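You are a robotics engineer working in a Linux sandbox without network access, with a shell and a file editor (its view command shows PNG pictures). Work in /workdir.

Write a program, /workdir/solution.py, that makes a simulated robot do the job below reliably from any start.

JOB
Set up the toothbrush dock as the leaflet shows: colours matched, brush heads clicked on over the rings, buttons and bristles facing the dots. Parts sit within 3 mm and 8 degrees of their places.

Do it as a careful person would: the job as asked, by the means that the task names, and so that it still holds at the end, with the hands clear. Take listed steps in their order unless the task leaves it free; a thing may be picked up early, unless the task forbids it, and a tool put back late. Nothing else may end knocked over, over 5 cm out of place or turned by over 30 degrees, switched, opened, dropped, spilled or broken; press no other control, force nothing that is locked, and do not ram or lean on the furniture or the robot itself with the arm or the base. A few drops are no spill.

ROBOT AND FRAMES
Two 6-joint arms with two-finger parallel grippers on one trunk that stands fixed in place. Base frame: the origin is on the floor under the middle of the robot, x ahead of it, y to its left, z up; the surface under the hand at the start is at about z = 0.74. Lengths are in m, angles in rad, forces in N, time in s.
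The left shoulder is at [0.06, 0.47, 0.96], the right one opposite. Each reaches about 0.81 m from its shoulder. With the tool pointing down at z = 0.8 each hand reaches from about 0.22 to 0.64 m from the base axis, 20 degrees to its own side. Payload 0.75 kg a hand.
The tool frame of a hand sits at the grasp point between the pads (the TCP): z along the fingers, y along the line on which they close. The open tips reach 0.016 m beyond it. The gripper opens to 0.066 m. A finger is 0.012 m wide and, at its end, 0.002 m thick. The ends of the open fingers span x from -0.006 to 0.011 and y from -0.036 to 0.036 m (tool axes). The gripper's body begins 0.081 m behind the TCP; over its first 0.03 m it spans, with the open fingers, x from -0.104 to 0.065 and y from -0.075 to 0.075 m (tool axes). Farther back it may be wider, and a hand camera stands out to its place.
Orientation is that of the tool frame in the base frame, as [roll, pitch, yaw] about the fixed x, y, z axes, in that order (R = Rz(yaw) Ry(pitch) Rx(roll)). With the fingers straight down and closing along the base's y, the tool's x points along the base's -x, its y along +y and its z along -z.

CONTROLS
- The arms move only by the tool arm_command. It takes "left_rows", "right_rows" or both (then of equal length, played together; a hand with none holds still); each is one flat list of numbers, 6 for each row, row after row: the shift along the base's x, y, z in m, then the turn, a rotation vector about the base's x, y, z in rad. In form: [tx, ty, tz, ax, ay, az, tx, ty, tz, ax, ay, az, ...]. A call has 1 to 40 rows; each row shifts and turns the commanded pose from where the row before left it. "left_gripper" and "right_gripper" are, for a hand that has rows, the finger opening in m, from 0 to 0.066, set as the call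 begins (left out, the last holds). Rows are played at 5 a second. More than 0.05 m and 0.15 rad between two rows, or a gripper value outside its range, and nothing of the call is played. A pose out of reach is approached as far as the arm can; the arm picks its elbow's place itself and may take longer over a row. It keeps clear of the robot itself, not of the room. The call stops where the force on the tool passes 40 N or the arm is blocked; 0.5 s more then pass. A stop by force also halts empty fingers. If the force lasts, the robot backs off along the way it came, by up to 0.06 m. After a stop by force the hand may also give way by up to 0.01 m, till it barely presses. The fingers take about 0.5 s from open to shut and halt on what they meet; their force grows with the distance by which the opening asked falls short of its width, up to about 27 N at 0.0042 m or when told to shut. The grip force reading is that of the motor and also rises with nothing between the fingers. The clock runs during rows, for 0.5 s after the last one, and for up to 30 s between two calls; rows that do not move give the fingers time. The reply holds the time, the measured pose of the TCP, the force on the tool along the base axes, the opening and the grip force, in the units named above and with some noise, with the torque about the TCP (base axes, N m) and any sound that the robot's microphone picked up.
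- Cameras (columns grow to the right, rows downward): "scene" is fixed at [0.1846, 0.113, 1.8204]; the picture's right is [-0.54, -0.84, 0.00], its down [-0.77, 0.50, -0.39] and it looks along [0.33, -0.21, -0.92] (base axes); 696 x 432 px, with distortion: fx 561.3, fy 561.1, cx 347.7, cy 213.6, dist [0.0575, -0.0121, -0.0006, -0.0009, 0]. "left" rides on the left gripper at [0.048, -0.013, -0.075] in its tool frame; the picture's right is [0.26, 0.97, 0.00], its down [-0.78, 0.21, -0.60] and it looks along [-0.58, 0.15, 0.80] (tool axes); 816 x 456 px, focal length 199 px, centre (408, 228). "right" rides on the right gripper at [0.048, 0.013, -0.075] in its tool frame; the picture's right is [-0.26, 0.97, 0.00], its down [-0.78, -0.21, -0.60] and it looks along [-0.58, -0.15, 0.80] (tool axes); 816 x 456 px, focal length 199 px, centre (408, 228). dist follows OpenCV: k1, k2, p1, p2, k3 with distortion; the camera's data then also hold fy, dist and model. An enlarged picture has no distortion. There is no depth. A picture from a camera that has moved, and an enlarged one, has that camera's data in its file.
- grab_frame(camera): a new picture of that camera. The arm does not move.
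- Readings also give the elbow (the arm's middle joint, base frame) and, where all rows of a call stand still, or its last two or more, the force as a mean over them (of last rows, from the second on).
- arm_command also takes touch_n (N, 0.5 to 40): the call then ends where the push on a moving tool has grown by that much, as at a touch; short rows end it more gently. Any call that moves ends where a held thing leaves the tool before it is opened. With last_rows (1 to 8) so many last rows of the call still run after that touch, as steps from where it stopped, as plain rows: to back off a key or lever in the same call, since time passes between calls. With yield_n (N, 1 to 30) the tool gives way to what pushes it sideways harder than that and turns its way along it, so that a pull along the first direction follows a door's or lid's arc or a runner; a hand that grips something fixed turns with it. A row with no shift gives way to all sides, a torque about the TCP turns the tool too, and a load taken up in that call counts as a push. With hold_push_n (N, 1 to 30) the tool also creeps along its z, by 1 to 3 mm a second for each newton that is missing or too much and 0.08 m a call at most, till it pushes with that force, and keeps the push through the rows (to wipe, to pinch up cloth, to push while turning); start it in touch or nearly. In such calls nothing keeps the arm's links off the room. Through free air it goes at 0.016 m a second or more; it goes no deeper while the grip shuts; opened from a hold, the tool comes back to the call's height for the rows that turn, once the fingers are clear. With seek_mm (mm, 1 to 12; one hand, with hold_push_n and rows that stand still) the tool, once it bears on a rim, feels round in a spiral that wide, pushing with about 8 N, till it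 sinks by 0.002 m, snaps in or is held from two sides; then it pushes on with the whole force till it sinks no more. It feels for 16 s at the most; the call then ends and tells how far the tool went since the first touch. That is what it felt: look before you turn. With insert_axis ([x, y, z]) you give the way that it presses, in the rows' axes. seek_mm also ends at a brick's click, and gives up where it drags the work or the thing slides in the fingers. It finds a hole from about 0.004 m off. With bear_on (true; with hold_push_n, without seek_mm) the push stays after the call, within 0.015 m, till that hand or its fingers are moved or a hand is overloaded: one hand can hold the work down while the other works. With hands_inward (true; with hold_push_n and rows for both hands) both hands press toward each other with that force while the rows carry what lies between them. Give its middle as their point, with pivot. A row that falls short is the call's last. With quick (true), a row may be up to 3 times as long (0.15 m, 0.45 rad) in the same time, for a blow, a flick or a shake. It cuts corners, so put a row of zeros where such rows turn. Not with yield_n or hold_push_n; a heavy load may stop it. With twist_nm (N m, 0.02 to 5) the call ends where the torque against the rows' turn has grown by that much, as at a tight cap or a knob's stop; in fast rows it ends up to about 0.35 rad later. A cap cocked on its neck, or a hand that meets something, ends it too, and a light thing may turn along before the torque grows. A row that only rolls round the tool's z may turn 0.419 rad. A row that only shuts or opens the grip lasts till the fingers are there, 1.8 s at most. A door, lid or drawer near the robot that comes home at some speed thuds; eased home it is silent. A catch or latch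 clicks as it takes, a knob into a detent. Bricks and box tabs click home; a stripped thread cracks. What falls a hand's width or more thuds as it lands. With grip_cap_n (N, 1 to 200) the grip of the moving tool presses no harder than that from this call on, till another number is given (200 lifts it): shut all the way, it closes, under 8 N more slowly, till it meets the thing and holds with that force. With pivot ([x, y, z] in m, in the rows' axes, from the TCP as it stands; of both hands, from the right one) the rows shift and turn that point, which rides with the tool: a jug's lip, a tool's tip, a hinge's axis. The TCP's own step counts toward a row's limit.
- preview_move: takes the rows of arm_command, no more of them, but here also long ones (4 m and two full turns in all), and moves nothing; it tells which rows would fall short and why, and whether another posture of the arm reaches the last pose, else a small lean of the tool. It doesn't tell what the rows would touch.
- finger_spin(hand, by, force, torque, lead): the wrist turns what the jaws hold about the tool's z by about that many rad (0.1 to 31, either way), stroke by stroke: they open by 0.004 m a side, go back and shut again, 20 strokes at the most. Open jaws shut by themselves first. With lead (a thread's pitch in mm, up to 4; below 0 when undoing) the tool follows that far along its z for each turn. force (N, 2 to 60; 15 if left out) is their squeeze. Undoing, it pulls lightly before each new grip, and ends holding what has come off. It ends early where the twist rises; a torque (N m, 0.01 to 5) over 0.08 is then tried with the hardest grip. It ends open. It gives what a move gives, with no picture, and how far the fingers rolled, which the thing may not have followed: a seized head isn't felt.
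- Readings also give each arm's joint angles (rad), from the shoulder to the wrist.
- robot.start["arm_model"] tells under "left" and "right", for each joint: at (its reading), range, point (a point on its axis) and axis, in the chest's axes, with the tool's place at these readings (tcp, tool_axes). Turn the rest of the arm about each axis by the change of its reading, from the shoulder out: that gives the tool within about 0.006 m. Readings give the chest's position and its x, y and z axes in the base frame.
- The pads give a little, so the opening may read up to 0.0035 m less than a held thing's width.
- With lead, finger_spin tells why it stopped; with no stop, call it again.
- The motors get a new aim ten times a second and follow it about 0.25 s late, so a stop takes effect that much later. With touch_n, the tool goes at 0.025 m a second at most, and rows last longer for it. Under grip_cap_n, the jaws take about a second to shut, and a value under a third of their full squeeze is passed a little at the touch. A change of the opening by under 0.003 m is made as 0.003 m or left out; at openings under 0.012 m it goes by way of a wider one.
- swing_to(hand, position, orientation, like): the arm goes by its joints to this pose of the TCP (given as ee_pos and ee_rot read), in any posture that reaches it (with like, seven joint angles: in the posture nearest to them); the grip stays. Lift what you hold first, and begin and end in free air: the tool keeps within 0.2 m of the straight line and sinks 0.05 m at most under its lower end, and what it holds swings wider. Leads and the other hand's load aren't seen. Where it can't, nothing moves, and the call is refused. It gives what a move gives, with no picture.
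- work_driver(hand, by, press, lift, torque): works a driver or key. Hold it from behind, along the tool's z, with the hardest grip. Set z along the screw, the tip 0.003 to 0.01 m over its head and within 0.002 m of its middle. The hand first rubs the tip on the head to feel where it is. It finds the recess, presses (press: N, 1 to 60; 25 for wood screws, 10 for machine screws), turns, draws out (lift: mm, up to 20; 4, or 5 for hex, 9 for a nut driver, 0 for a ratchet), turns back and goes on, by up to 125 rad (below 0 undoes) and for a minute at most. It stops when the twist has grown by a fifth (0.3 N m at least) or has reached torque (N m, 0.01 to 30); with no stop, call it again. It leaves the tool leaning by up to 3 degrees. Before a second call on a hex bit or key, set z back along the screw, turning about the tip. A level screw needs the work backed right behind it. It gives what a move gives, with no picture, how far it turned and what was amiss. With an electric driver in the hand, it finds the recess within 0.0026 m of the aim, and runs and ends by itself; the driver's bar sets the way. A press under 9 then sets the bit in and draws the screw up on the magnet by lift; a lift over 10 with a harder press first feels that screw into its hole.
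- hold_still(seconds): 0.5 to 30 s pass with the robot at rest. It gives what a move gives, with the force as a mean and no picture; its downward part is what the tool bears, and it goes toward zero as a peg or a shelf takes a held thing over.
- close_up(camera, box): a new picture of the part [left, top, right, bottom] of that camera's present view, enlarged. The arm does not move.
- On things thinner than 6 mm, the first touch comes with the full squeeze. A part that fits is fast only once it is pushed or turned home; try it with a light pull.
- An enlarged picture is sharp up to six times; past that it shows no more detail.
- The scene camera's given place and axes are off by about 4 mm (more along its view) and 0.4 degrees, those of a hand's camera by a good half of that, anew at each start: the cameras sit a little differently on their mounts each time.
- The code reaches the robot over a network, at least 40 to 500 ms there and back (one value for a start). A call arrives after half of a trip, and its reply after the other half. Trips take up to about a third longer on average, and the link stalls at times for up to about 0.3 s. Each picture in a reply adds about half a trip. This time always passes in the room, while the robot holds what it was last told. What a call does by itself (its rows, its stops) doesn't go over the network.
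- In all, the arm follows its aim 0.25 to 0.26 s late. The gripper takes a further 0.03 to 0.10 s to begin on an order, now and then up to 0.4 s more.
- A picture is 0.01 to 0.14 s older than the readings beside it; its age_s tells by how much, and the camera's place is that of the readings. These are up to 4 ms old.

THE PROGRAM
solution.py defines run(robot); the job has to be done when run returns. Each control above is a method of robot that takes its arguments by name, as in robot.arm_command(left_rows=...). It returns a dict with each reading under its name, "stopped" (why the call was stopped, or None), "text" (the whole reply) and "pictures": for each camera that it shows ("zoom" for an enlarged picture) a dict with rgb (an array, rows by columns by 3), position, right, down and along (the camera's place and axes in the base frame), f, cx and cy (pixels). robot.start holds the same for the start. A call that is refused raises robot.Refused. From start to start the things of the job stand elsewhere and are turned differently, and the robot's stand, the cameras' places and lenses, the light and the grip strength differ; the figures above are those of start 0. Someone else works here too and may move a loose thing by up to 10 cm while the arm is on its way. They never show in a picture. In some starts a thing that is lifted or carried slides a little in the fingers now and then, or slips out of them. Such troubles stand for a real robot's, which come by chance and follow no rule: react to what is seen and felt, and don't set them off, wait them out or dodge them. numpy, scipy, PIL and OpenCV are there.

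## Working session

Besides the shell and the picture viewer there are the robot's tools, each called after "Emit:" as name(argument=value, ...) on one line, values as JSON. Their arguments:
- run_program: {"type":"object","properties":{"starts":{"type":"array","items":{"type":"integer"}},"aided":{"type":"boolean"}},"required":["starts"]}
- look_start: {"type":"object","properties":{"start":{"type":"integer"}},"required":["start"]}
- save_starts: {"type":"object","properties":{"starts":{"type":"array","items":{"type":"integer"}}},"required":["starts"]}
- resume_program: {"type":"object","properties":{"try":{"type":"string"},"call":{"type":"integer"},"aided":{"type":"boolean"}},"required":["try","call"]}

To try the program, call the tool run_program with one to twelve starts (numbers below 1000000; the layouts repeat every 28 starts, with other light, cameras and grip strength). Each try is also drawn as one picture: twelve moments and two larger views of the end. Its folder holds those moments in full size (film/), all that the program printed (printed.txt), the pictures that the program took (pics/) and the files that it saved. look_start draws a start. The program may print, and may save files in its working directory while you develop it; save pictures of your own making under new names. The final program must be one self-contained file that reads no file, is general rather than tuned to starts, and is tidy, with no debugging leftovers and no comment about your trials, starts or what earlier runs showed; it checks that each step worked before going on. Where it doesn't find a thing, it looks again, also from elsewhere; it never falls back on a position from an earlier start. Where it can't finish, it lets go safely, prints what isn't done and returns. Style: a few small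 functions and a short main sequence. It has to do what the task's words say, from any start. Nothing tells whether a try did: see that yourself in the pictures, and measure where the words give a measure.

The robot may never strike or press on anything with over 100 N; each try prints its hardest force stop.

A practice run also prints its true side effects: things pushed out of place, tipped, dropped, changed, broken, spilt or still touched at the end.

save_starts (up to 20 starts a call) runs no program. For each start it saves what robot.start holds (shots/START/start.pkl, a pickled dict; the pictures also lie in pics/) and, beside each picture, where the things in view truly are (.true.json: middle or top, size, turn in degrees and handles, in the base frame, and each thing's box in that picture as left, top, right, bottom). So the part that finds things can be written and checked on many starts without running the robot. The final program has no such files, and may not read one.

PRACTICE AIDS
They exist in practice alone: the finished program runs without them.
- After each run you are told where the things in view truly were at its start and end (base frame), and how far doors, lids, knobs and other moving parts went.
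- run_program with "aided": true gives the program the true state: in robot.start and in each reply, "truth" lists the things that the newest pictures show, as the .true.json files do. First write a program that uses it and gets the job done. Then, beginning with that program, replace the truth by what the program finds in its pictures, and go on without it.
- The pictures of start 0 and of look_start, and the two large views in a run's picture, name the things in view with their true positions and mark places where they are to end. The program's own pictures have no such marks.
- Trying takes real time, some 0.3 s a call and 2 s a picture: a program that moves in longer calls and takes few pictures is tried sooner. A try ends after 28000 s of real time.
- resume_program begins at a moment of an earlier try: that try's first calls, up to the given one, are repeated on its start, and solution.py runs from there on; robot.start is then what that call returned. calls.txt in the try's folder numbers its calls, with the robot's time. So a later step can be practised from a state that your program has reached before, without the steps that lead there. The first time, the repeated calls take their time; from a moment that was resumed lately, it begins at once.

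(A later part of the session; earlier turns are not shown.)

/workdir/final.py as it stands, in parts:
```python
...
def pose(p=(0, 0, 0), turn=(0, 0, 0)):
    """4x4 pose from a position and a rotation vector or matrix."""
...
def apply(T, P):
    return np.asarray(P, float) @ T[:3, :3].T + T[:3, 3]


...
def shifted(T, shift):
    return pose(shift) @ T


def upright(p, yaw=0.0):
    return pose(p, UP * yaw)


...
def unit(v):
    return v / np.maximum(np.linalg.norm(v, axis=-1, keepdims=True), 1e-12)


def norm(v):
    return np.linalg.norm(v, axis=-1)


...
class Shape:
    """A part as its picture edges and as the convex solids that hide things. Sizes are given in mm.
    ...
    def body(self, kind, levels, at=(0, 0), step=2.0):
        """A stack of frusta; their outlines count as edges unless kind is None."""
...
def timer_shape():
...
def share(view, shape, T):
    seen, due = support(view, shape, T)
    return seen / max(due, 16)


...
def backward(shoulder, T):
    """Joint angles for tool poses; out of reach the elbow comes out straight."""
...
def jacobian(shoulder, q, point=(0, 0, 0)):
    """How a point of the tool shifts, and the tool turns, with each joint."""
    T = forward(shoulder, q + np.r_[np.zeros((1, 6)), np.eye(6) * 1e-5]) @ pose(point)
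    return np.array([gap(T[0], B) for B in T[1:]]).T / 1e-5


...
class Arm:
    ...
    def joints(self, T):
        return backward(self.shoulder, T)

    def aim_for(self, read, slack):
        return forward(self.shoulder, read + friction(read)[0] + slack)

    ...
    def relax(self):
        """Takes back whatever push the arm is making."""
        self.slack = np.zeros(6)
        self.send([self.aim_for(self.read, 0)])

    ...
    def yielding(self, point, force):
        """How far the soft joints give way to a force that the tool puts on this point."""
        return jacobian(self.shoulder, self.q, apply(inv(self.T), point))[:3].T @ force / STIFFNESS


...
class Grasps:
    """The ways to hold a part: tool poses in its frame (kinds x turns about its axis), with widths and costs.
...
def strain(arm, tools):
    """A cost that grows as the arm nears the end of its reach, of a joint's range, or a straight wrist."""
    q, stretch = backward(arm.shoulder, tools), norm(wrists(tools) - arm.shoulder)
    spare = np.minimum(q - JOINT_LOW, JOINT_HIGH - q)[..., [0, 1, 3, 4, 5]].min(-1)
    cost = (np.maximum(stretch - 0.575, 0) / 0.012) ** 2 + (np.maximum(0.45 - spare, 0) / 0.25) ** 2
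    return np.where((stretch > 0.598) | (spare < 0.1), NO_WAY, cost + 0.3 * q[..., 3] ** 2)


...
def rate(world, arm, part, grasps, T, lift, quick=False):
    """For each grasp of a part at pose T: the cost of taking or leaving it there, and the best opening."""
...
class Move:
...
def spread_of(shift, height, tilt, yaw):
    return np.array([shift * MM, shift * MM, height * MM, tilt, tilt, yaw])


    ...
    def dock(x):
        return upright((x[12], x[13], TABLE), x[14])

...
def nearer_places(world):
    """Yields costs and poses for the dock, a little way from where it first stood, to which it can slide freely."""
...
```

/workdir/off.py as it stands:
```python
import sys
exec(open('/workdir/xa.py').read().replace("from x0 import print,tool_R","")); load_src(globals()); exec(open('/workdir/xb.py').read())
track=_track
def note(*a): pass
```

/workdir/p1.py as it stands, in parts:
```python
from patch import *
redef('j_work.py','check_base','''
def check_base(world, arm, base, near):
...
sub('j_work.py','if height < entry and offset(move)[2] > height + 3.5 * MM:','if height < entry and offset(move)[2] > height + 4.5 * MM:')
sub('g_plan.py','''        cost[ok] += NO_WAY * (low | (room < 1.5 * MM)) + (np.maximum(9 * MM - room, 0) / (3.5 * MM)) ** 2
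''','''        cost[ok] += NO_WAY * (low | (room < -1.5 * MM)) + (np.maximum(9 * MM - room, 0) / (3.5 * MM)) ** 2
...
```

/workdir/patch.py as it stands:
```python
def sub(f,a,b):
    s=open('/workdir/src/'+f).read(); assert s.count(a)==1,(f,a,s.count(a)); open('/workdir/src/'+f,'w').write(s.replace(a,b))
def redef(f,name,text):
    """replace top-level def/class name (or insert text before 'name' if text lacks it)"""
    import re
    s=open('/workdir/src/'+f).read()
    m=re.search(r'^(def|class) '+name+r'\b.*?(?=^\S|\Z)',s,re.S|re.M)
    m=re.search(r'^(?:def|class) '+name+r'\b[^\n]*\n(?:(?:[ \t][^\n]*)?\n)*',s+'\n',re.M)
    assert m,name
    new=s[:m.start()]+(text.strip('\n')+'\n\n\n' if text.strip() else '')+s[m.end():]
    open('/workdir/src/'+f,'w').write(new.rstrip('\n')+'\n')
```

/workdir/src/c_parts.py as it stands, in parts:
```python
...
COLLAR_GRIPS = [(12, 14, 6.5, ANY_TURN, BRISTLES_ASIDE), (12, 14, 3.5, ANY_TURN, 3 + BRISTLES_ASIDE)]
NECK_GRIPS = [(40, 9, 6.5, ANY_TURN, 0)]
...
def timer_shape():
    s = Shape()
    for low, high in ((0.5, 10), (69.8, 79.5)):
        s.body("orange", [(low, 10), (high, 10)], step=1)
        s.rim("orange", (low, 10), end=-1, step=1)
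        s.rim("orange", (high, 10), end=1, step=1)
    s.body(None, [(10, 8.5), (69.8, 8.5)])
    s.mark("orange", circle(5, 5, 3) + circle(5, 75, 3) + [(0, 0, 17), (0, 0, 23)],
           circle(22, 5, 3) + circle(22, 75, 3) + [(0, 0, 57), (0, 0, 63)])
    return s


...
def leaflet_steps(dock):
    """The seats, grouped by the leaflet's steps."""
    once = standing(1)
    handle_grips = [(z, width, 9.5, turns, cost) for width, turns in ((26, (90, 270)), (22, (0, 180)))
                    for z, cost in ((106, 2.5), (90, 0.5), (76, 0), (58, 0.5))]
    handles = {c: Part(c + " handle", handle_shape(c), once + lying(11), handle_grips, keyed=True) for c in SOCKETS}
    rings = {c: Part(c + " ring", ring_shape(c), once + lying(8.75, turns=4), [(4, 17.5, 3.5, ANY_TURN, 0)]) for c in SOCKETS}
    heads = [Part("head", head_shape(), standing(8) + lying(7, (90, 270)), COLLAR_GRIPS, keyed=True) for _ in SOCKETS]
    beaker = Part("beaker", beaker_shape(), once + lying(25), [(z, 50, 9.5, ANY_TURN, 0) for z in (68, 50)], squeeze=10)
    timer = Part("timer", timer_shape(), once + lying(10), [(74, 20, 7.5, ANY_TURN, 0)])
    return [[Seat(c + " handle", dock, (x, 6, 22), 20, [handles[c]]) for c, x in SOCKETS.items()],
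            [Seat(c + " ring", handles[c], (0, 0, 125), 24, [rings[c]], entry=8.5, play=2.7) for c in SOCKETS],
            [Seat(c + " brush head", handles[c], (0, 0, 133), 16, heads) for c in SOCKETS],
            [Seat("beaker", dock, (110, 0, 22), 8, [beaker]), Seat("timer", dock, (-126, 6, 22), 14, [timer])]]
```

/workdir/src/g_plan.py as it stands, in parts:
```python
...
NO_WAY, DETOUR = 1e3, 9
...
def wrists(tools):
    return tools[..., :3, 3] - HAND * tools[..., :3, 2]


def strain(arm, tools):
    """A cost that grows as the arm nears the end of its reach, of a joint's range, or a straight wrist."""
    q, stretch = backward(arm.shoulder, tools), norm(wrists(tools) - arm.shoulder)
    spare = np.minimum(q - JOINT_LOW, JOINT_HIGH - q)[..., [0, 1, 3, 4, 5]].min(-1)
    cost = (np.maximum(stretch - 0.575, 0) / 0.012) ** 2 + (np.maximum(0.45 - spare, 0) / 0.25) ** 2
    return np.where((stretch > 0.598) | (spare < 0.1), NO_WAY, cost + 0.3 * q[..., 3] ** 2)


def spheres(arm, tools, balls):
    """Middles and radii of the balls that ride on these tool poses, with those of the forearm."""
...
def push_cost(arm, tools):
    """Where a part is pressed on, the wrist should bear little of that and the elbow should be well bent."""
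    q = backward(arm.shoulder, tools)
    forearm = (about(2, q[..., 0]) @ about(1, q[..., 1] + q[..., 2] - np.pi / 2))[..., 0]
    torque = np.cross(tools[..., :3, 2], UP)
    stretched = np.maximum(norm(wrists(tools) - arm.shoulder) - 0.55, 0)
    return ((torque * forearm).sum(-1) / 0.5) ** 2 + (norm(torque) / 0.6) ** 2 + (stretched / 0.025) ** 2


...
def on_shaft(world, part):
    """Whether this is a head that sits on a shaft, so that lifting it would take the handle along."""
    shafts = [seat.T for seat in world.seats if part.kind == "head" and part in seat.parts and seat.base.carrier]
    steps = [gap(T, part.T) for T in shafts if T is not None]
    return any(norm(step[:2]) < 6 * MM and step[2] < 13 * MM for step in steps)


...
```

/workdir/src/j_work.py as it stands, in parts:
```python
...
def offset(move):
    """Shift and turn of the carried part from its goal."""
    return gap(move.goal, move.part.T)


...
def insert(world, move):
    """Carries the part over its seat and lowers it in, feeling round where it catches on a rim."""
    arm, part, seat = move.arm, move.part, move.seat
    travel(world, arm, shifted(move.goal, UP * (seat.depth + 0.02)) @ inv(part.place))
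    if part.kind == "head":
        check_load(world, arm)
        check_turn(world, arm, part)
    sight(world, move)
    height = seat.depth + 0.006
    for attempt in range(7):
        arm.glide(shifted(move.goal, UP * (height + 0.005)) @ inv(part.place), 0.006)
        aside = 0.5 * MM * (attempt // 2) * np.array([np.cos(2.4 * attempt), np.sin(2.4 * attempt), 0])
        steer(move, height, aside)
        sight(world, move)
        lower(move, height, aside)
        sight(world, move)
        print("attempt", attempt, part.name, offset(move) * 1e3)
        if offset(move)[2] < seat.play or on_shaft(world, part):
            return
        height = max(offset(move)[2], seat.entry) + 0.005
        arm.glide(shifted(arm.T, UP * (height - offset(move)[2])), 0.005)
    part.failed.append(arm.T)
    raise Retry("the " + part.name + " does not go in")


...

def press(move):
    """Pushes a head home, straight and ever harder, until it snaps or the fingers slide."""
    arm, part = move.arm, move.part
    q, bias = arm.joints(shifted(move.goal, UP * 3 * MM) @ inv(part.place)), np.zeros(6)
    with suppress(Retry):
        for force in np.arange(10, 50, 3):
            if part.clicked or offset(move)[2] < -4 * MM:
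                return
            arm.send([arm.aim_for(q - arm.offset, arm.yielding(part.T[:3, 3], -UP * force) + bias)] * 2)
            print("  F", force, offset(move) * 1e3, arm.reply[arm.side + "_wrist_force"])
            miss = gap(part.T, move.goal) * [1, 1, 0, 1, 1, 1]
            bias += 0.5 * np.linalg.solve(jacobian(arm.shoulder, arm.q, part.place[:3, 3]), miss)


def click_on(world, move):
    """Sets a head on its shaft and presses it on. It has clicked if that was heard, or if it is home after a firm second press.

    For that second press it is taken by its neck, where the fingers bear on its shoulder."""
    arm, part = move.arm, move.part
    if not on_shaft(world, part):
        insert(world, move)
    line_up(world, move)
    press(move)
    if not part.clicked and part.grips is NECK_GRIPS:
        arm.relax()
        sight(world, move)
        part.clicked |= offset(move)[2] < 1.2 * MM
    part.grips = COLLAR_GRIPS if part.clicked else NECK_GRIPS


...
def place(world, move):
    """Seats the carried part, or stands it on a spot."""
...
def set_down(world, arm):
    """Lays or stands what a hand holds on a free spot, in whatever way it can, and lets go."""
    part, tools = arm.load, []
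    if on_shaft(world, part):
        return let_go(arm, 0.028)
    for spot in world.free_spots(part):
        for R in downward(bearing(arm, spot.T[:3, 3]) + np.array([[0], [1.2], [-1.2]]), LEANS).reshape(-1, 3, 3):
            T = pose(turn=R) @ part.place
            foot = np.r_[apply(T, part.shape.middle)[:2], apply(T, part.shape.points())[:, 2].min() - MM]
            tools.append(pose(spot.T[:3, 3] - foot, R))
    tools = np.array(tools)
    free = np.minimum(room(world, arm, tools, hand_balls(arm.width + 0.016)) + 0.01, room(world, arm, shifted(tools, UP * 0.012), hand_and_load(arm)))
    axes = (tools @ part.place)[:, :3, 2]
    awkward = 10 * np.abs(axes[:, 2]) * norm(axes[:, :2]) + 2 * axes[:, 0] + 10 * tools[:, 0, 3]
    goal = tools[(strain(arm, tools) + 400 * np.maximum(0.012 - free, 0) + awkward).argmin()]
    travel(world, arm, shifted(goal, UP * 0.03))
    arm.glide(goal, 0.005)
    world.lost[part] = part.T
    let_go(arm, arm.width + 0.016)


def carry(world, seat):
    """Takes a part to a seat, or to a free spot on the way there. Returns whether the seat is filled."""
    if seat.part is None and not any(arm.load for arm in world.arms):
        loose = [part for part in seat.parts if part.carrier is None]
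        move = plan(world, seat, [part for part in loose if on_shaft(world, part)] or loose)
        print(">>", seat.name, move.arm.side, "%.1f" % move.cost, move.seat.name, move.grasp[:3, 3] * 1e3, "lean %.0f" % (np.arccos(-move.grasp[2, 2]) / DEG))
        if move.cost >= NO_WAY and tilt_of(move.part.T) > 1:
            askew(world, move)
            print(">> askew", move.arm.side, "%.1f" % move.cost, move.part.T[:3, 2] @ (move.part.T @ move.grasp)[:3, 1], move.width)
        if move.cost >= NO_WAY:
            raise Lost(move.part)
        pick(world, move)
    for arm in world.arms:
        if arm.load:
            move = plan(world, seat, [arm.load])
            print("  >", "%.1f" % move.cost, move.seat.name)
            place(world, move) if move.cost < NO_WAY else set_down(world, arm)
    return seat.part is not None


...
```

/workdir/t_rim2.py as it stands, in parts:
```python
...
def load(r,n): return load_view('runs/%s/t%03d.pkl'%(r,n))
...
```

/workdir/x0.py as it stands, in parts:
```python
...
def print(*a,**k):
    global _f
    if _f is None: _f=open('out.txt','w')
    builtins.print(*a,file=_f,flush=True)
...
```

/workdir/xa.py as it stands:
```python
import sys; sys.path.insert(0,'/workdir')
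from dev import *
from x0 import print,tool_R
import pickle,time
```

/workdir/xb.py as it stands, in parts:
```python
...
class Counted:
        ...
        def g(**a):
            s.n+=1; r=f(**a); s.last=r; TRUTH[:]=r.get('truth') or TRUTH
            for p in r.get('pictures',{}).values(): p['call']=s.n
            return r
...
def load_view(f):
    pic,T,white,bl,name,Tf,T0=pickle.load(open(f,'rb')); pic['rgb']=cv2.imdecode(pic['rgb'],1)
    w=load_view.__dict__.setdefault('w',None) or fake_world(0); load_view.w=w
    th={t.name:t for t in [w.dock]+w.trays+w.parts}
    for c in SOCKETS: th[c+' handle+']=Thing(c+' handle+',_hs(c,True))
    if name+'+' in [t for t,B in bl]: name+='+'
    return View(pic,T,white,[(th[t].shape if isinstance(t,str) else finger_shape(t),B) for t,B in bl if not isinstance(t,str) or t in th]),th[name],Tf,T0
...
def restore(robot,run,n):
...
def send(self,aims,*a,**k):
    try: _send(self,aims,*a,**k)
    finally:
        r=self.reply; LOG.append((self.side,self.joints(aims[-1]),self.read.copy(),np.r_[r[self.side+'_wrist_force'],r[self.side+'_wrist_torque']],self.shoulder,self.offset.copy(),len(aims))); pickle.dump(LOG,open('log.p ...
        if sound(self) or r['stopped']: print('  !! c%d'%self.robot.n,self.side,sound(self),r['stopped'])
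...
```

View /workdir/v/a.png

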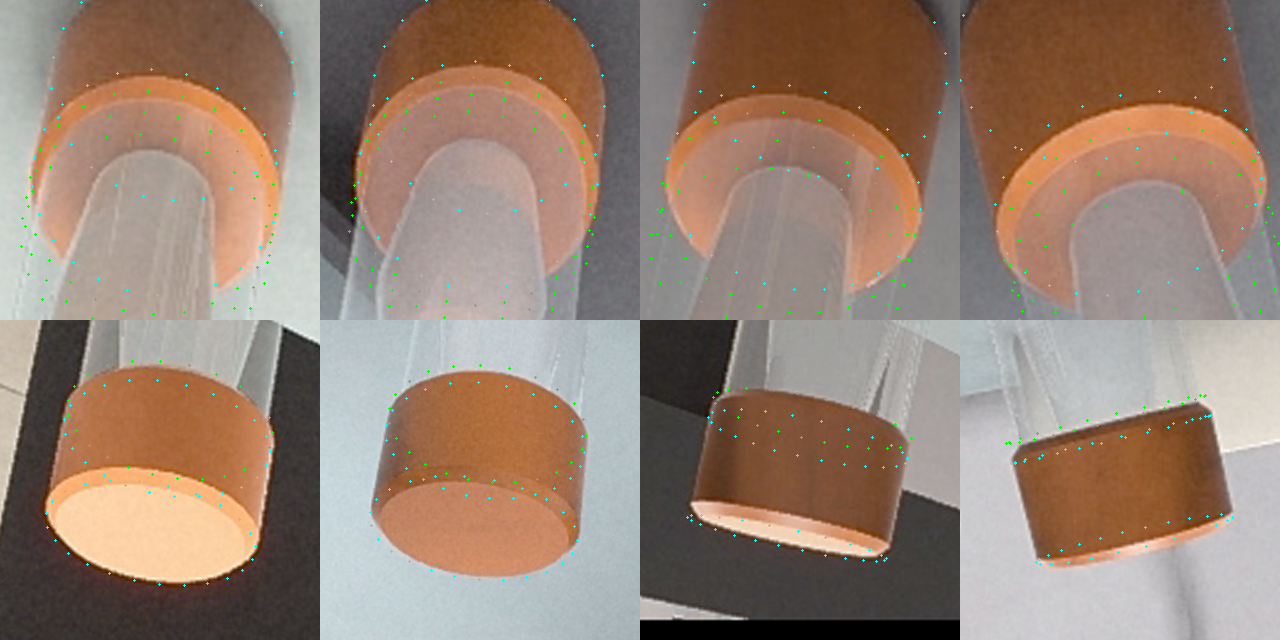

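```bash
cd /workdir && cat src/b_shape.py
```

```text
# ---------------------------------------------------------------- shapes

def section(level, at, angle):
    """Points of a rounded rectangle (z, half x, half y, corner radius; mm) with these outward normals."""
    z, a, b, r = level if len(level) == 4 else (level[0],) + (level[1],) * 3
    c, s = np.cos(angle), np.sin(angle)
    return np.c_[at[0] + (a - r) * np.sign(c) + r * c, at[1] + (b - r) * np.sign(s) + r * s, z + 0 * c] * MM


def circle(radius, z, n=6, at=(0, 0)):
    angle = (np.arange(n) + 0.2) * 2 * np.pi / n
    return list(np.c_[at[0] + radius * np.cos(angle), at[1] + radius * np.sin(angle), np.full(n, z)])


class Shape:
    """A part as its picture edges and as the convex solids that hide things. Sizes are given in mm.

    Each edge has a kind: what lies on its inner side (a colour, 'light', 'dark' or 'any')."""
    FACETS = np.arange(16) * np.pi / 8 + 1e-6
    AROUND = np.arange(360) * DEG + 1e-6

    def __init__(self):
        self.curves, self.walls, self.solids, self.blocks, self.corners, self.marks = [], [], [], [], [], []

    def line(self, kind, a, b, out, step=2.0):
        a, b = np.array(a) * MM, np.array(b) * MM
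        n = max(2, int(norm(b - a) / MM / step))
        P = a + (b - a) * ((np.arange(n) + 0.5) / n)[:, None]
        self.curves.append((kind, P, np.tile(unit(b - a), (n, 1)), np.tile(out, (n, 1)), 0, None))

    def rim(self, kind, level, at=(0, 0), end=0, frame=None, step=2.0):
        """A closed edge. At a top or bottom end (1, -1) it only counts in the outline, on a side's frame only from the front."""
        ring = section(level, at, np.r_[self.AROUND, 1e-6])
        way = np.r_[0, np.cumsum(norm(np.diff(ring, axis=0)))]
        n = max(20, int(way[-1] / MM / step))
        s = (np.arange(n) + 0.5) / n * way[-1]
        P = np.array([np.interp(s, way, ring[:, i]) for i in range(3)]).T
        angle = np.interp(s, way, np.arange(361) * DEG)
        out = np.c_[np.cos(angle), np.sin(angle), 0 * angle]
        along = np.cross(UP, out)
        if frame is not None:
            P, along, out = apply(frame, P), along @ frame[:3, :3].T, out @ frame[:3, :3].T
        self.curves.append((kind, P, along, out, end, frame))

    def body(self, kind, levels, at=(0, 0), step=2.0):
        """A stack of frusta; their outlines count as edges unless kind is None."""
        for low, high in zip(levels, levels[1:]):
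            A, B = section(low, at, self.FACETS), section(high, at, self.FACETS)
            N = self.wall_normals(A, B, self.FACETS)
            self.solids.append((np.r_[N, [UP, -UP]], np.r_[(N * A).sum(1), B[0, 2], -A[0, 2]]))
            half = (np.maximum(A.max(0), B.max(0)) - np.r_[at, 0] * MM)[:2]
            self.blocks.append([*np.multiply(at, MM), *half, max(low[-1], high[-1]) * MM, A[0, 2], B[0, 2]])
            if kind:
                A, B = section(low, at, self.AROUND), section(high, at, self.AROUND)
                self.walls.append((kind, A, B, self.wall_normals(A, B, self.AROUND), step))

    def hull(self, corners):
        self.corners.append(np.array(corners) * MM)
        planes = np.unique(ConvexHull(self.corners[-1]).equations.round(7), axis=0)
        self.solids.append((planes[:, :3], -planes[:, 3]))

    def mark(self, kind, inside, outside):
        """Points that show this colour from all sides, and points around that should not."""
        for points, weight in ((inside, 1), (outside, -0.8)):
            self.marks += [(kind, np.array(p) * MM, weight / len(points)) for p in points]

    @property
    def tints(self):
        return {kind for kind, _, _ in self.marks}

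    @property
    def heart(self):
        """The middle of the coloured marks."""
        return np.mean([p for _, p, weight in self.marks if weight > 0], 0)

    def distance(self, P):
        """How far points (own frame) lie outside the solids."""
        found = np.full(P.shape[:-1], np.inf)
        for x, y, a, b, r, low, high in self.blocks:
            u, v = np.abs(P[..., 0] - x) - (a - r), np.abs(P[..., 1] - y) - (b - r)
            side = np.hypot(np.maximum(u, 0), np.maximum(v, 0)) - r
            end = np.maximum(low - P[..., 2], P[..., 2] - high)
            found = np.minimum(found, np.hypot(np.maximum(side, 0), np.maximum(end, 0)) + np.minimum(np.maximum(side, end), 0))
        return found

    def points(self, margin=0.0):
        """Points all round the solids."""
        return np.concatenate([section(np.array([z, a + margin, b + margin, r + margin]) / MM, (x / MM, y / MM), self.FACETS)
                               for x, y, a, b, r, low, high in self.blocks for z in (low - margin, high + margin)])

    @property
    def middle(self):
        return UP * max(block[6] for block in self.blocks) / 2

    def balls(self):
        """Spheres (x, y, z, radius) that fill the solids."""
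        found = []
        for x, y, a, b, _, low, high in self.blocks:
            r = max(a, b)
            inset = min(r, (high - low) / 2)
            found += [(x, y, z, r) for z in np.linspace(low + inset, high - inset, 1 + int((high - low) / max(r, 0.008)))]
        return np.array(found)

    @staticmethod
    def wall_normals(A, B, angle):
        return unit(np.cross(np.c_[-np.sin(angle), np.cos(angle), 0 * angle], B - A))

    def edges(self, eye):
        """Kinds, points, tangents and outward directions of the edges seen from eye (own frame), fewer where seen end on."""
        found = []
        for kind, P, along, out, end, frame in self.curves:
            keep = ((eye - P) * out).sum(1) * (eye - P)[:, 2] * end <= 0
            if frame is not None:
                keep &= unit(eye - P) @ frame[:3, 2] > 0.2
            found.append((kind, P[keep], along[keep], out[keep] + end * UP))
        for kind, A, B, N, step in self.walls:
            facing = ((eye - A) * N).sum(1) > 0
            for i in np.flatnonzero(facing != np.roll(facing, 1)):
                n = max(2, int(norm(B[i] - A[i]) / MM / step))
                P = A[i] + (B[i] - A[i]) * ((np.arange(n) + 0.5) / n)[:, None]
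                found.append((kind, P, np.tile(unit(B[i] - A[i]), (n, 1)), np.tile(N[i], (n, 1))))
        kinds = np.concatenate([np.full(len(f[1]), f[0], "U8") for f in found])
        P, along, out = (np.concatenate([f[i] for f in found]) for i in (1, 2, 3))
        across = np.minimum(1.5 * norm(np.cross(along, unit(P - eye))), 1)
        keep = (np.diff(np.cumsum(across).round(), prepend=0) > 0) & ~self.hides(eye, P, -0.35 * MM)
        return kinds[keep], P[keep], along[keep], out[keep]

    def hides(self, eye, P, margin):
        """Which points lie behind the solids, grown by margin, as seen from eye (own frame)."""
        hidden = np.zeros(len(P), bool)
        for N, d in self.solids:
            rate = (P - eye) @ N.T
            t = (d + margin - N @ eye) / np.where(np.abs(rate) < 1e-12, 1e-12, rate)
            enter = np.where(rate < 0, t, 0).max(1)
            hidden |= enter < np.minimum(np.where(rate >= 0, t, 1).min(1), 1)
        return hidden
```

```bash
cd /workdir && cat > t_tim5.py <<'E'
exec(open('off.py').read())
views=pickle.load(open('timviews.pkl','rb'))
views=[v for i,v in enumerate(views) if v[1]!=40 or i%4==0]
V=[(load_view(f),lean,e) for f,lean,e in views]
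def shape(r,c,rc,near):
    s=Shape()
    for low,high in ((0,12),(68,80)):
        s.body("orange",[(low+1,r),(high-1,r)],step=1)
        s.rim("orange",(low+c,rc),end=-1,step=1); s.rim("orange",(high-c,rc),end=1,step=1)
    if near: s.rim("light",(11,r),step=1.5)
    s.body(None,[(11,8.7),(69,8.7)]); return s
def resid(p,reach=6):
    sh=shape(*p) if p else timer_shape(); tl={}
    for (view,th,Tf,T0),lean,e in V:
        view.blockers=[b for b in view.blockers if b[0] is not th.shape]
        T=upright(apply(Tf,UP*.04)-UP*.04,0)
        T=fit(view,sh,T,spread_of(5,5,1e-4,1e-4),(12,8,8,5,5))
        F=fit(view,sh,T,spread_of(3,3,.04,.03),COARSE); F=fit(view,sh,F,spread_of(3,3,.04,.03),COARSE)
        d=unit((apply(T,UP*.04)-view.eye)*[1,1,0])
        tl.setdefault(lean,[]).append([F[:3,2]@d/DEG,share(view,sh,F)*100,(apply(Tf,UP*.04)+e*MM-apply(F,UP*.04))@d*1e3,(apply(Tf,UP*.04)+e*MM-apply(F,UP*.04))[2]*1e3])
    for lean in sorted(tl): print(lean,'tilt,share,derr,zerr',np.mean(tl[lean],0),np.std(tl[lean],0))
for p in eval(sys.argv[1]): print(p); resid(p)
E
python3 t_tim5.py "[None,(9.95,.6,9.7,0),(9.95,.6,9.7,1),(9.9,.5,9.7,0),(9.9,.8,9.9,0)]"
```

```text
None
15 tilt,share,derr,zerr [-0.5 89.8  2.6 -1.3] [0.  5.1 0.2 0.3]
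30 tilt,share,derr,zerr [-0.9 86.1  0.5  1.4] [0.2 7.7 5.9 0.3]
40 tilt,share,derr,zerr [-1.2 82.7  0.8 -0.2] [0.3 5.7 4.  1. ]
50 tilt,share,derr,zerr [-3.1 80.9  4.3 -2. ] [0.7 2.  0.3 0.4]
62 tilt,share,derr,zerr [-2.7 69.3  4.2  2.6] [2.7 3.4 2.4 0.8]
(9.95, 0.6, 9.7, 0)
15 tilt,share,derr,zerr [ 0.  79.7  3.  -2.1] [0.1 4.1 0.1 0.7]
30 tilt,share,derr,zerr [-0.  85.8  0.5  1.1] [0.2 2.3 5.9 0.2]
40 tilt,share,derr,zerr [-0.  87.2  0.7 -0.3] [0.3 4.6 4.  0.9]
50 tilt,share,derr,zerr [-1.  87.7  3.4 -1.8] [0.5 2.4 0.2 0.1]
62 tilt,share,derr,zerr [-0.4 79.8  4.7  1.6] [1.1 9.1 1.3 0.5]
(9.95, 0.6, 9.7, 1)
15 tilt,share,derr,zerr [-0.  78.1  3.  -2. ] [0.1 2.7 0.1 0.6]
30 tilt,share,derr,zerr [-0.  86.5  0.5  1.1] [0.2 1.7 5.9 0.2]
40 tilt,share,derr,zerr [-0.1 85.8  0.7 -0.3] [0.3 4.  4.  0.9]
50 tilt,share,derr,zerr [-1.  89.6  3.4 -1.8] [0.5 2.4 0.2 0.1]
62 tilt,share,derr,zerr [-1.4 82.7  5.3  1.3] [0.6 5.7 0.7 0.3]
(9.9, 0.5, 9.7, 0)
15 tilt,share,derr,zerr [ 0.  77.4  2.9 -1.9] [0.2 5.6 0.2 0.7]
30 tilt,share,derr,zerr [ 0.  83.4  0.4  1.2] [0.2 3.4 5.9 0.2]
40 tilt,share,derr,zerr [ 0.2 87.6  0.2  0.1] [0.3 4.3 4.  0.9]
50 tilt,share,derr,zerr [-0.6 89.8  2.8 -1.5] [0.5 4.8 0.  0.1]
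62 tilt,share,derr,zerr [-0.9 81.5  5.2  1.4] [0.5 4.5 0.7 0.3]
(9.9, 0.8, 9.9, 0)
15 tilt,share,derr,zerr [ 0.  88.6  2.7 -1.6] [0.1 3.9 0.2 0.4]
30 tilt,share,derr,zerr [-0.1 91.7  0.5  1. ] [0.2 2.4 5.9 0.3]
40 tilt,share,derr,zerr [-0.2 91.3  0.6 -0.3] [0.3 3.1 4.  1. ]
50 tilt,share,derr,zerr [-0.7 84.   3.  -1.6] [0.8 4.  1.4 0.8]
62 tilt,share,derr,zerr [-1.5 77.6  5.4  1.5] [1.2 9.5 1.3 0.5]
```

```bash
cd /workdir && python3 - <<'E'
exec(open('patch.py').read())
sub('c_parts.py','''    for low, high in ((0.5, 10), (69.8, 79.5)):
        s.body("orange", [(low, 10), (high, 10)], step=1)
        s.rim("orange", (low, 10), end=-1, step=1)
        s.rim("orange", (high, 10), end=1, step=1)
    s.body(None, [(10, 8.5), (69.8, 8.5)])''','''    for low, high in ((0, 12), (68, 80)):
        s.body("orange", [(low + 1, 9.95), (high - 1, 9.95)], step=1)
        s.rim("orange", (low + 0.65, 9.75), end=-1, step=1)
        s.rim("orange", (high - 0.65, 9.75), end=1, step=1)
    s.body(None, [(0, 8.7), (80, 8.7)])''')
E
cat > t_tim.py <<'E'
exec(open('off.py').read())
w=restore(None,'049_start145',659); w.home=w.dock.T
seat=[s for s in w.seats if s.name=='timer'][0]; part=seat.parts[0]; g=Grasps(part); arm=w.arms[1]
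G=g.poses[6,19]
class GG: pass
gg=GG(); P=pose(UP*.074)
gg.poses=np.array([[pose(turn=UP*dy*DEG)@pose(turn=UP*TURNS[19])@P@pose(turn=(0,dl*DEG,0))@inv(P)@g.poses[6,0] for dy in range(-20,21,4)] for dl in range(-20,13,4)]); gg.widths=np.full(len(gg.poses),.02)
c,o=rate(w,arm,part,gg,shifted(seat.T,UP*4*MM),seat.depth+HOVER); print(np.minimum(c,999).astype(int))
print(strain(arm,seat.T@gg.poses).astype(int))
for c,T in nearer_places(w): print('%.1f'%c,gap(w.dock.T,T)[[0,1,5]]*1e3,end='; ')
E
python3 t_tim.py
```

```text
[[ 61  42  20 999 999 999 999 999 999 999 999]
 [ 63  46  25  15 999 999 999 999 999 999 999]
 [ 64  49  30  14 999 999 999 999 999 999 999]
 [ 64  52  36  16  12 999 999 999 999 999 999]
 [ 74  54  40  23  10 999 999 999 999 999 999]
 [999  56  45  29  11   9 999 999 999 999 999]
 [999 999  48  35  19   8 999 999 999 999 999]
 [999 999  60  41  27  10 999 999 999 999 999]
 [999 999 999  48  34  20 999 999 999 999 999]]
[[   1    2    2 1000 1000 1000 1000 1000 1000 1000 1000]
 [   1    1    2    2 1000 1000 1000 1000 1000 1000 1000]
 [   1    1    1    2 1000 1000 1000 1000 1000 1000 1000]
 [   1    1    1    1    2 1000 1000 1000 1000 1000 1000]
 [   1    1    1    1    2 1000 1000 1000 1000 1000 1000]
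 [   0    0    1    1    1 1000 1000 1000 1000 1000 1000]
 [   0    0    0    1    1    2 1000 1000 1000 1000 1000]
 [   0    0    0    1    1    2 1000 1000 1000 1000 1000]
 [   0    0    0    1    1    2 1000 1000 1000 1000 1000]]
8.2 [-35.   0.   0.]; 
```

```bash
cd /workdir && python3 - <<'E'
exec(open('patch.py').read())
redef('g_plan.py','strain','''
def strain(arm, tools):
    """A cost that grows, at last steeply, as the arm nears the end of its reach, of a joint's range, or a straight wrist."""
    q, slack = backward(arm.shoulder, tools), 0.601 - norm(wrists(tools) - arm.shoulder)
    spare = (np.minimum(q - JOINT_LOW, JOINT_HIGH - q) - np.abs(arm.offset))[..., [0, 1, 3, 4, 5]].min(-1)
    cost = sum((np.maximum(short, 0) / scale) ** 2 for short, scale in
               ((0.026 - slack, 0.012), (0.009 - slack, 0.003), (0.42 - spare, 0.25), (0.13 - spare, 0.035)))
    return np.where((slack < 0) | (spare < 0.02), NO_WAY, cost + 0.3 * q[..., 3] ** 2)
''')
sub('g_plan.py','''    """Where a part is pressed on, the wrist should bear little of that and the elbow should be well bent."""''',
'''    """Where a part is pressed on, the wrist should bear little of that, the elbow be well bent, and the camera look from the side."""''')
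sub('g_plan.py','''(norm(torque) / 0.6) ** 2 + (stretched / 0.025) ** 2''','''(norm(torque) / 0.6) ** 2 + (stretched / 0.025) ** 2 + 4 * (tools[..., 2, 0] > -0.1)''')
redef('j_work.py','press','''
def press(move, most, depth):
    """Pushes a head down its shaft, straight and ever harder up to a force, until it snaps or is this far down."""
    arm, part = move.arm, move.part
    q, bias = arm.joints(shifted(move.goal, UP * 3 * MM) @ inv(part.place)), np.zeros(6)
    with suppress(Retry):
        for force in np.arange(10, most, 3):
            if part.clicked or offset(move)[2] < depth:
                return
            arm.send([arm.aim_for(q - arm.offset, arm.yielding(part.T[:3, 3], -UP * force) + bias)] * 2)
            print("  F", force, offset(move) * 1e3, arm.reply[arm.side + "_wrist_force"])
            miss = gap(part.T, move.goal) * [1, 1, 0, 1, 1, 1]
            bias += 0.5 * np.linalg.solve(jacobian(arm.shoulder, arm.q, part.place[:3, 3]), miss)
''')
sub('j_work.py','''        if offset(move)[2] < seat.play or on_shaft(world, part):
            return
''','''        if on_shaft(world, part):
            press(move, 20, seat.play)
            arm.relax()
        if offset(move)[2] < seat.play:
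            return
''')
sub('j_work.py','''    press(move)
    if not part.clicked''','''    press(move, 50, -4 * MM)
    if not part.clicked''')
sub('j_work.py','''    part.grips = COLLAR_GRIPS if part.clicked else NECK_GRIPS
''','')
sub('j_work.py','''        loose = [part for part in seat.parts if part.carrier is None]
''','''        loose = [part for part in seat.parts if part.carrier is None]
        for head in (part for part in loose if part.kind == "head"):
            head.grips = NECK_GRIPS if on_shaft(world, head) and not head.clicked else COLLAR_GRIPS
''')
sub('c_parts.py','16, heads)','16, heads, play=9)')
E
python3 t_tim.py | head -9; grep -n "def sound" -B1 -A1 xb.py | head -3 >/dev/null; python3 - <<'E'
import pickle
s=pickle.load(open('/workdir/shots/0/start.pkl','rb')); print(s['arm_model']['right']['range'])
E
```

```text
[[ 61  42  20  18  25 999 999 999 999 999 999]
 [ 63  45  25  15  18 999 999 999 999 999 999]
 [ 64  49  30  13  14  22 999 999 999 999 999]
 [ 64  52  35  16  11  16 999 999 999 999 999]
 [ 73  54  40  23  10  12 999 999 999 999 999]
 [999  56  44  29  11  10 999 999 999 999 999]
 [999 999  48  35  19   9  19 999 999 999 999]
 [999 999  60  41  27  10  18 999 999 999 999]
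 [999 999 999  48  34  20  19 999 999 999 999]]
[[-3.05433, 3.05433], [-1.81514, 1.22173], [0.0, 0.0], [0.03491, 3.10669], [-3.05433, 3.05433], [-1.8326, 2.19911], [-3.05433, 3.05433]]
```

```bash
cd /workdir && python3 - <<'E'
exec(open('patch.py').read())
sub('j_work.py','''            press(move, 20, seat.play)
            arm.relax()
''','''            press(move, 20, seat.play)
''')
E
grep -B12 -A6 "dock is not where" runs/049_start148/out.txt | cut -c1-150; grep -n "Trying\|^>> \|attempt" runs/049_start152/out.txt | tail -32 | cut -c1-110
```

```text
  t029 c72 yellow handle OK 212/252/274 col 0.34 z4.0 at [534.3 299.3 746.6] yaw -86 tilt 0 lead 22 TRUE [-6.3  6.7 -0.6] dyaw 0.4 tilt 0
  t030 c73 timer OK 89/106/106 col 0.30 z4.9 at [434.6 251.8 745.7] yaw 0 tilt 1 lead 72 TRUE [-6.2  5.9 -0.4] dyaw 29.6 tilt 0
  t031 c74 teal ring no 18/104/104 col 0.36 z6.0 at [470.1 318.8 744.7] yaw 0 tilt 0 lead -68 TRUE [  58.9 -554.8   -4.5] dyaw 110.0 tilt 0
  t032 c76 blue handle OK 268/307/336 col 0.29 z2.7 at [471.1 185.3 745.9] yaw -87 tilt 0 lead 51 TRUE [-5.   5.7  0.1] dyaw 0.8 tilt 0
  t033 c82 teal ring OK 104/113/113 col 0.90 z6.0 at [ 382.4 -394.4  745.6] yaw 0 tilt 0 lead 95 TRUE [ 1.6  4.4 -0.3] dyaw -178.3 tilt 0
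  t034 c85 pink ring maybe 55/104/104 col 0.38 z6.0 at [ 310.  -390.4  740.4] yaw -0 tilt 0 lead 6 TRUE [ 2.   5.4 -0.2] dyaw 7.4 tilt 0
  t035 c87 pink ring OK 100/113/113 col 0.85 z6.0 at [ 309.1 -390.   741.4] yaw -1 tilt 0 lead 87 TRUE [ 2.9  5.  -1.1] dyaw 7.6 tilt 0
  t036 c91 teal handle OK 306/338/370 col 0.53 z3.9 at [464.8 295.  746.1] yaw -86 tilt 0 lead 38 TRUE [-6.7  6.2 -0.1] dyaw -0.2 tilt 0
== checkpoint 91 survey 299
>> drag 1000.0277777777778 5.686267248413885 left [ 2.  6. 22.] [ -28.7  -16.6    0.    -0.     0.  -261.8] lean 20
  t037 c93 dock 0.11 [  4.9  10.   -3.7  11.6  -2.5 -31.7] z2.5 TRUE [-41.3 -46.5   4.2] dyaw 0.4 tilt 0
  t038 c94 dock 0.10 [-1.2 -6.4  2.8  2.7  6.4 23.7] z1.0 TRUE [-35.5 -30.2  -2.3] dyaw -2.8 tilt 0
Trying again: the dock is not where it was
  t039 c97 dock no 62/870/560 col 0.00 z2.1 at [510.8  54.4 743.7] yaw 2 tilt 5 lead -746 TRUE [-47.4 -35.5  -3.2] dyaw -1.2 tilt 0
  t040 c99 dock no 54/803/560 col 0.00 z2.1 at [498.7  57.6 750.5] yaw 0 tilt 2 lead -695 TRUE [-36.1 -39.8 -10. ] dyaw 0.7 tilt 0
  t041 c101 dock no 95/882/560 col 0.00 z2.7 at [494.6  56.9 742.9] yaw 1 tilt 2 lead -692 TRUE [-32.6 -38.   -2.4] dyaw 0.4 tilt 0
  t042 c104 dock OK 762/812/560 col 0.86 z2.0 at [465.4  12.9 739.8] yaw 0 tilt 0 lead 712 TRUE [-3.4  5.1  0.7] dyaw 0.5 tilt 0
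== checkpoint 104 bring_near 364
>> yellow handle left 3.3 yellow handle [ 0.   0.  96.9] lean 30
450:attempt 0 teal handle [  1.2  -3.2  -0.5 -18.2  -2.3  10.7]
453:>> teal handle right 0.2 teal handle [ 0.   0.  82.9] lean 30
481:attempt 0 teal handle [  1.5   1.    0.2  12.5 -15.8  -6.1]
486:>> yellow ring right 2.5 yellow ring [-1.5 -2.6 18.4] lean 30
514:attempt 0 yellow ring [-0.5 -0.2  0.2  2.  -5.2 -0.4]
519:>> blue ring right 2.2 blue ring [ 0.   3.  18.4] lean 30
549:attempt 0 blue ring [ 0.4 -0.3 -0.3 -1.9 -8.   2.7]
554:>> pink ring right 2.2 pink ring [ 1.5 -2.6 18.4] lean 30
583:attempt 0 pink ring [-0.2  0.3  0.  -2.  11.2  5.8]
588:>> teal ring right 2.5 teal ring [ 0.3 -0.1 18. ] lean 15
616:attempt 0 teal ring [ 0.   0.1 -0.6  0.9 -9.   2.9]
621:>> yellow brush head right 6.6 yellow brush head [-1.3  0.7 21.5] lean 30
648:attempt 0 head [  1.7   0.5   9.9 -12.6 -10.6  11.3]
665:>> blue brush head right 4.9 blue brush head [-1.3 -0.7 21.5] lean 30
690:attempt 0 head [-0.4 -0.5 15.8 17.3  5.  -3.9]
703:attempt 1 head [  0.1  -1.   15.9  20.2 -11.5  -0.2]
717:attempt 2 head [ 0.1 -0.2 11.1 15.9 11.6 -7.9]
720:Trying again: the head has turned in the fingers
727:Trying again: the head has turned in the fingers
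731:Trying again: the head has turned in the fingers
753:>> pink brush head right 3.1 pink brush head [ 0.7  0.7 21.6] lean 15
779:attempt 0 head [  0.3   1.2   3.7  33.7 -26.3   1.1]
798:>> teal brush head right 2.5 teal brush head [ 0.5 -0.9 21.6] lean 15
826:attempt 0 head [  0.7  -0.1   5.   24.7 -42.7   3.9]
845:Trying again: the head does not sit right
846:>> teal brush head right 4.5 teal brush head [ 0.7  0.7 21.6] lean 15
869:>> timer right 1.6 timer [-1.2 -2.1 82.4] lean 40
898:attempt 0 timer [ 1.8  2.1  0.7 17.6 -8.  -7.7]
903:>> beaker right 15.3 spot [ 0.   0.  74.9] lean 30
922:attempt 0 beaker [  1.2  -0.4  -1.7 -10.8   5.3   5.2]
925:>> beaker left 6.0 beaker [ 3.7 -0.  55.9] lean 62
949:attempt 0 beaker [ 1.1 -1.  -0.1 -3.7 -1.2 -4.3]
```

```bash
cd /workdir && sed -n '1,/survey/p' runs/049_start152/out.txt | grep -v "^mount\|calib miss\| dock " | cut -c1-150 | awk 'NR%1==0' | grep -v " no " | head -60; sed -n '1,/survey/p' runs/049_start152/out.txt | grep " no " | awk '{print $3,$4}' | sort | uniq -c
```

```text
== checkpoint 371 calibrate 749
  t146 c375 pink handle OK 315/348/378 col 0.79 z4.1 at [582.7 162.2 744.7] yaw -89 tilt 0 lead 53 TRUE [ 7.5 -1.7  1.3] dyaw -1.2 tilt 0
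  t147 c376 tray maybe 162/263/393 col 0.73 z2.4 at [507.4 217.1 739.8] yaw 90 tilt 0 lead 45 TRUE [ 7.6 -2.1  3. ] dyaw 179.8 tilt 0
  t148 c377 timer OK 113/140/140 col 0.47 z4.5 at [333.5 170.6 739.2] yaw 4 tilt 1 lead 86 TRUE [ 7.5 -1.2  1. ] dyaw -159.3 tilt 0
  t149 c378 blue handle maybe 130/134/305 col 0.44 z3.8 at [512.1 160.9 745.4] yaw 90 tilt 0 lead 5 TRUE [ 8.1 -0.4  0.6] dyaw -179.6 tilt 0
  t150 c381 tray maybe 192/268/437 col 0.40 z2.1 at [506.1 217.8 739.4] yaw 90 tilt 0 lead 170 TRUE [ 8.9 -2.8  3.3] dyaw 179.6 tilt 0
  t151 c383 tray OK 219/328/437 col 0.50 z2.0 at [507.4 216.6 739.3] yaw 90 tilt 0 lead 170 TRUE [ 7.7 -1.5  3.4] dyaw -180.0 tilt 0
  t152 c385 blue handle OK 280/310/338 col 0.41 z2.7 at [512.3 162.4 744.7] yaw -90 tilt 0 lead 39 TRUE [ 8.  -2.4  1.3] dyaw 0.1 tilt 0
  t153 c389 head OK 90/126/126 col 0.73 z5.7 at [ 504.7 -340.1  743.4] yaw -86 tilt 0 lead 55 TRUE [ 1.1 -2.9  1.6] dyaw -1.6 tilt 0
  t154 c390 head OK 108/139/139 col 0.78 z5.7 at [ 508.2 -429.2  741.8] yaw -88 tilt 0 lead 57 TRUE [ 0.8 -1.7  3.2] dyaw 0.3 tilt 0
  t155 c391 head OK 151/177/177 col 0.89 z6.0 at [ 509.7 -473.6  742. ] yaw -88 tilt 0 lead 89 TRUE [ 0.4 -1.4  3. ] dyaw -0.0 tilt 0
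  t156 c392 head OK 87/125/125 col 0.84 z6.0 at [ 506.1 -384.4  743.7] yaw -89 tilt 0 lead 49 TRUE [ 0.6 -2.4  1.3] dyaw 0.9 tilt 0
  t157 c393 pink ring OK 104/113/113 col 0.90 z6.0 at [ 441.9 -543.7  741.6] yaw 0 tilt 0 lead 95 TRUE [ 3.1 -3.3 -1.4] dyaw -158.0 tilt 0
  t158 c394 tray OK 252/297/437 col 0.55 z1.8 at [ 501.5 -406.4  740.5] yaw 92 tilt 0 lead 303 TRUE [ 3.5 -2.6  3.3] dyaw 180.0 tilt 0
  t159 c395 yellow ring OK 103/109/109 col 0.89 z6.0 at [ 458.1 -463.7  746.9] yaw -0 tilt 0 lead 97 TRUE [ 3.9 -3.3 -1.7] dyaw 146.2 tilt 0
  t160 c396 beaker OK 131/146/146 col 0.61 z4.4 at [ 587.  -382.5  745.7] yaw -10 tilt 1 lead 116 TRUE [ 3.5 -3.4 -0.7] dyaw -58.0 tilt 0
  t161 c397 teal ring maybe 56/104/104 col 0.68 z6.0 at [ 471.4 -399.5  738.8] yaw 1 tilt 1 lead 8 TRUE [ 3.6 -1.5  6.5] dyaw 48.1 tilt 0
  t162 c399 teal ring OK 102/113/113 col 0.90 z6.0 at [ 470.9 -399.1  745.6] yaw 1 tilt 1 lead 91 TRUE [ 4.2 -1.9 -0.3] dyaw 47.9 tilt 0
  t163 c403 yellow handle OK 262/299/323 col 0.22 z3.7 at [582.1 271.9 746.4] yaw -90 tilt 0 lead 31 TRUE [ 8.4 -1.9 -0.4] dyaw -0.1 tilt 0
  t164 c404 teal handle maybe 163/180/197 col 0.38 z4.1 at [511.8 271.9 745.9] yaw -90 tilt 0 lead 6 TRUE [ 8.  -1.7  0.1] dyaw 0.2 tilt 0
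  t167 c408 teal handle OK 270/306/335 col 0.42 z2.7 at [511.9 272.7 745.5] yaw -90 tilt 0 lead 55 TRUE [ 8.8 -2.7  0.5] dyaw -0.1 tilt 0
  t169 c417 blue ring OK 115/116/116 col 0.87 z6.0 at [ 366.3 -193.2  742. ] yaw 1 tilt 0 lead 114 TRUE [ 3.7 -1.8 -1.8] dyaw -178.8 tilt 0
== checkpoint 417 survey 918
      3 blue ring
     95 dock no
```

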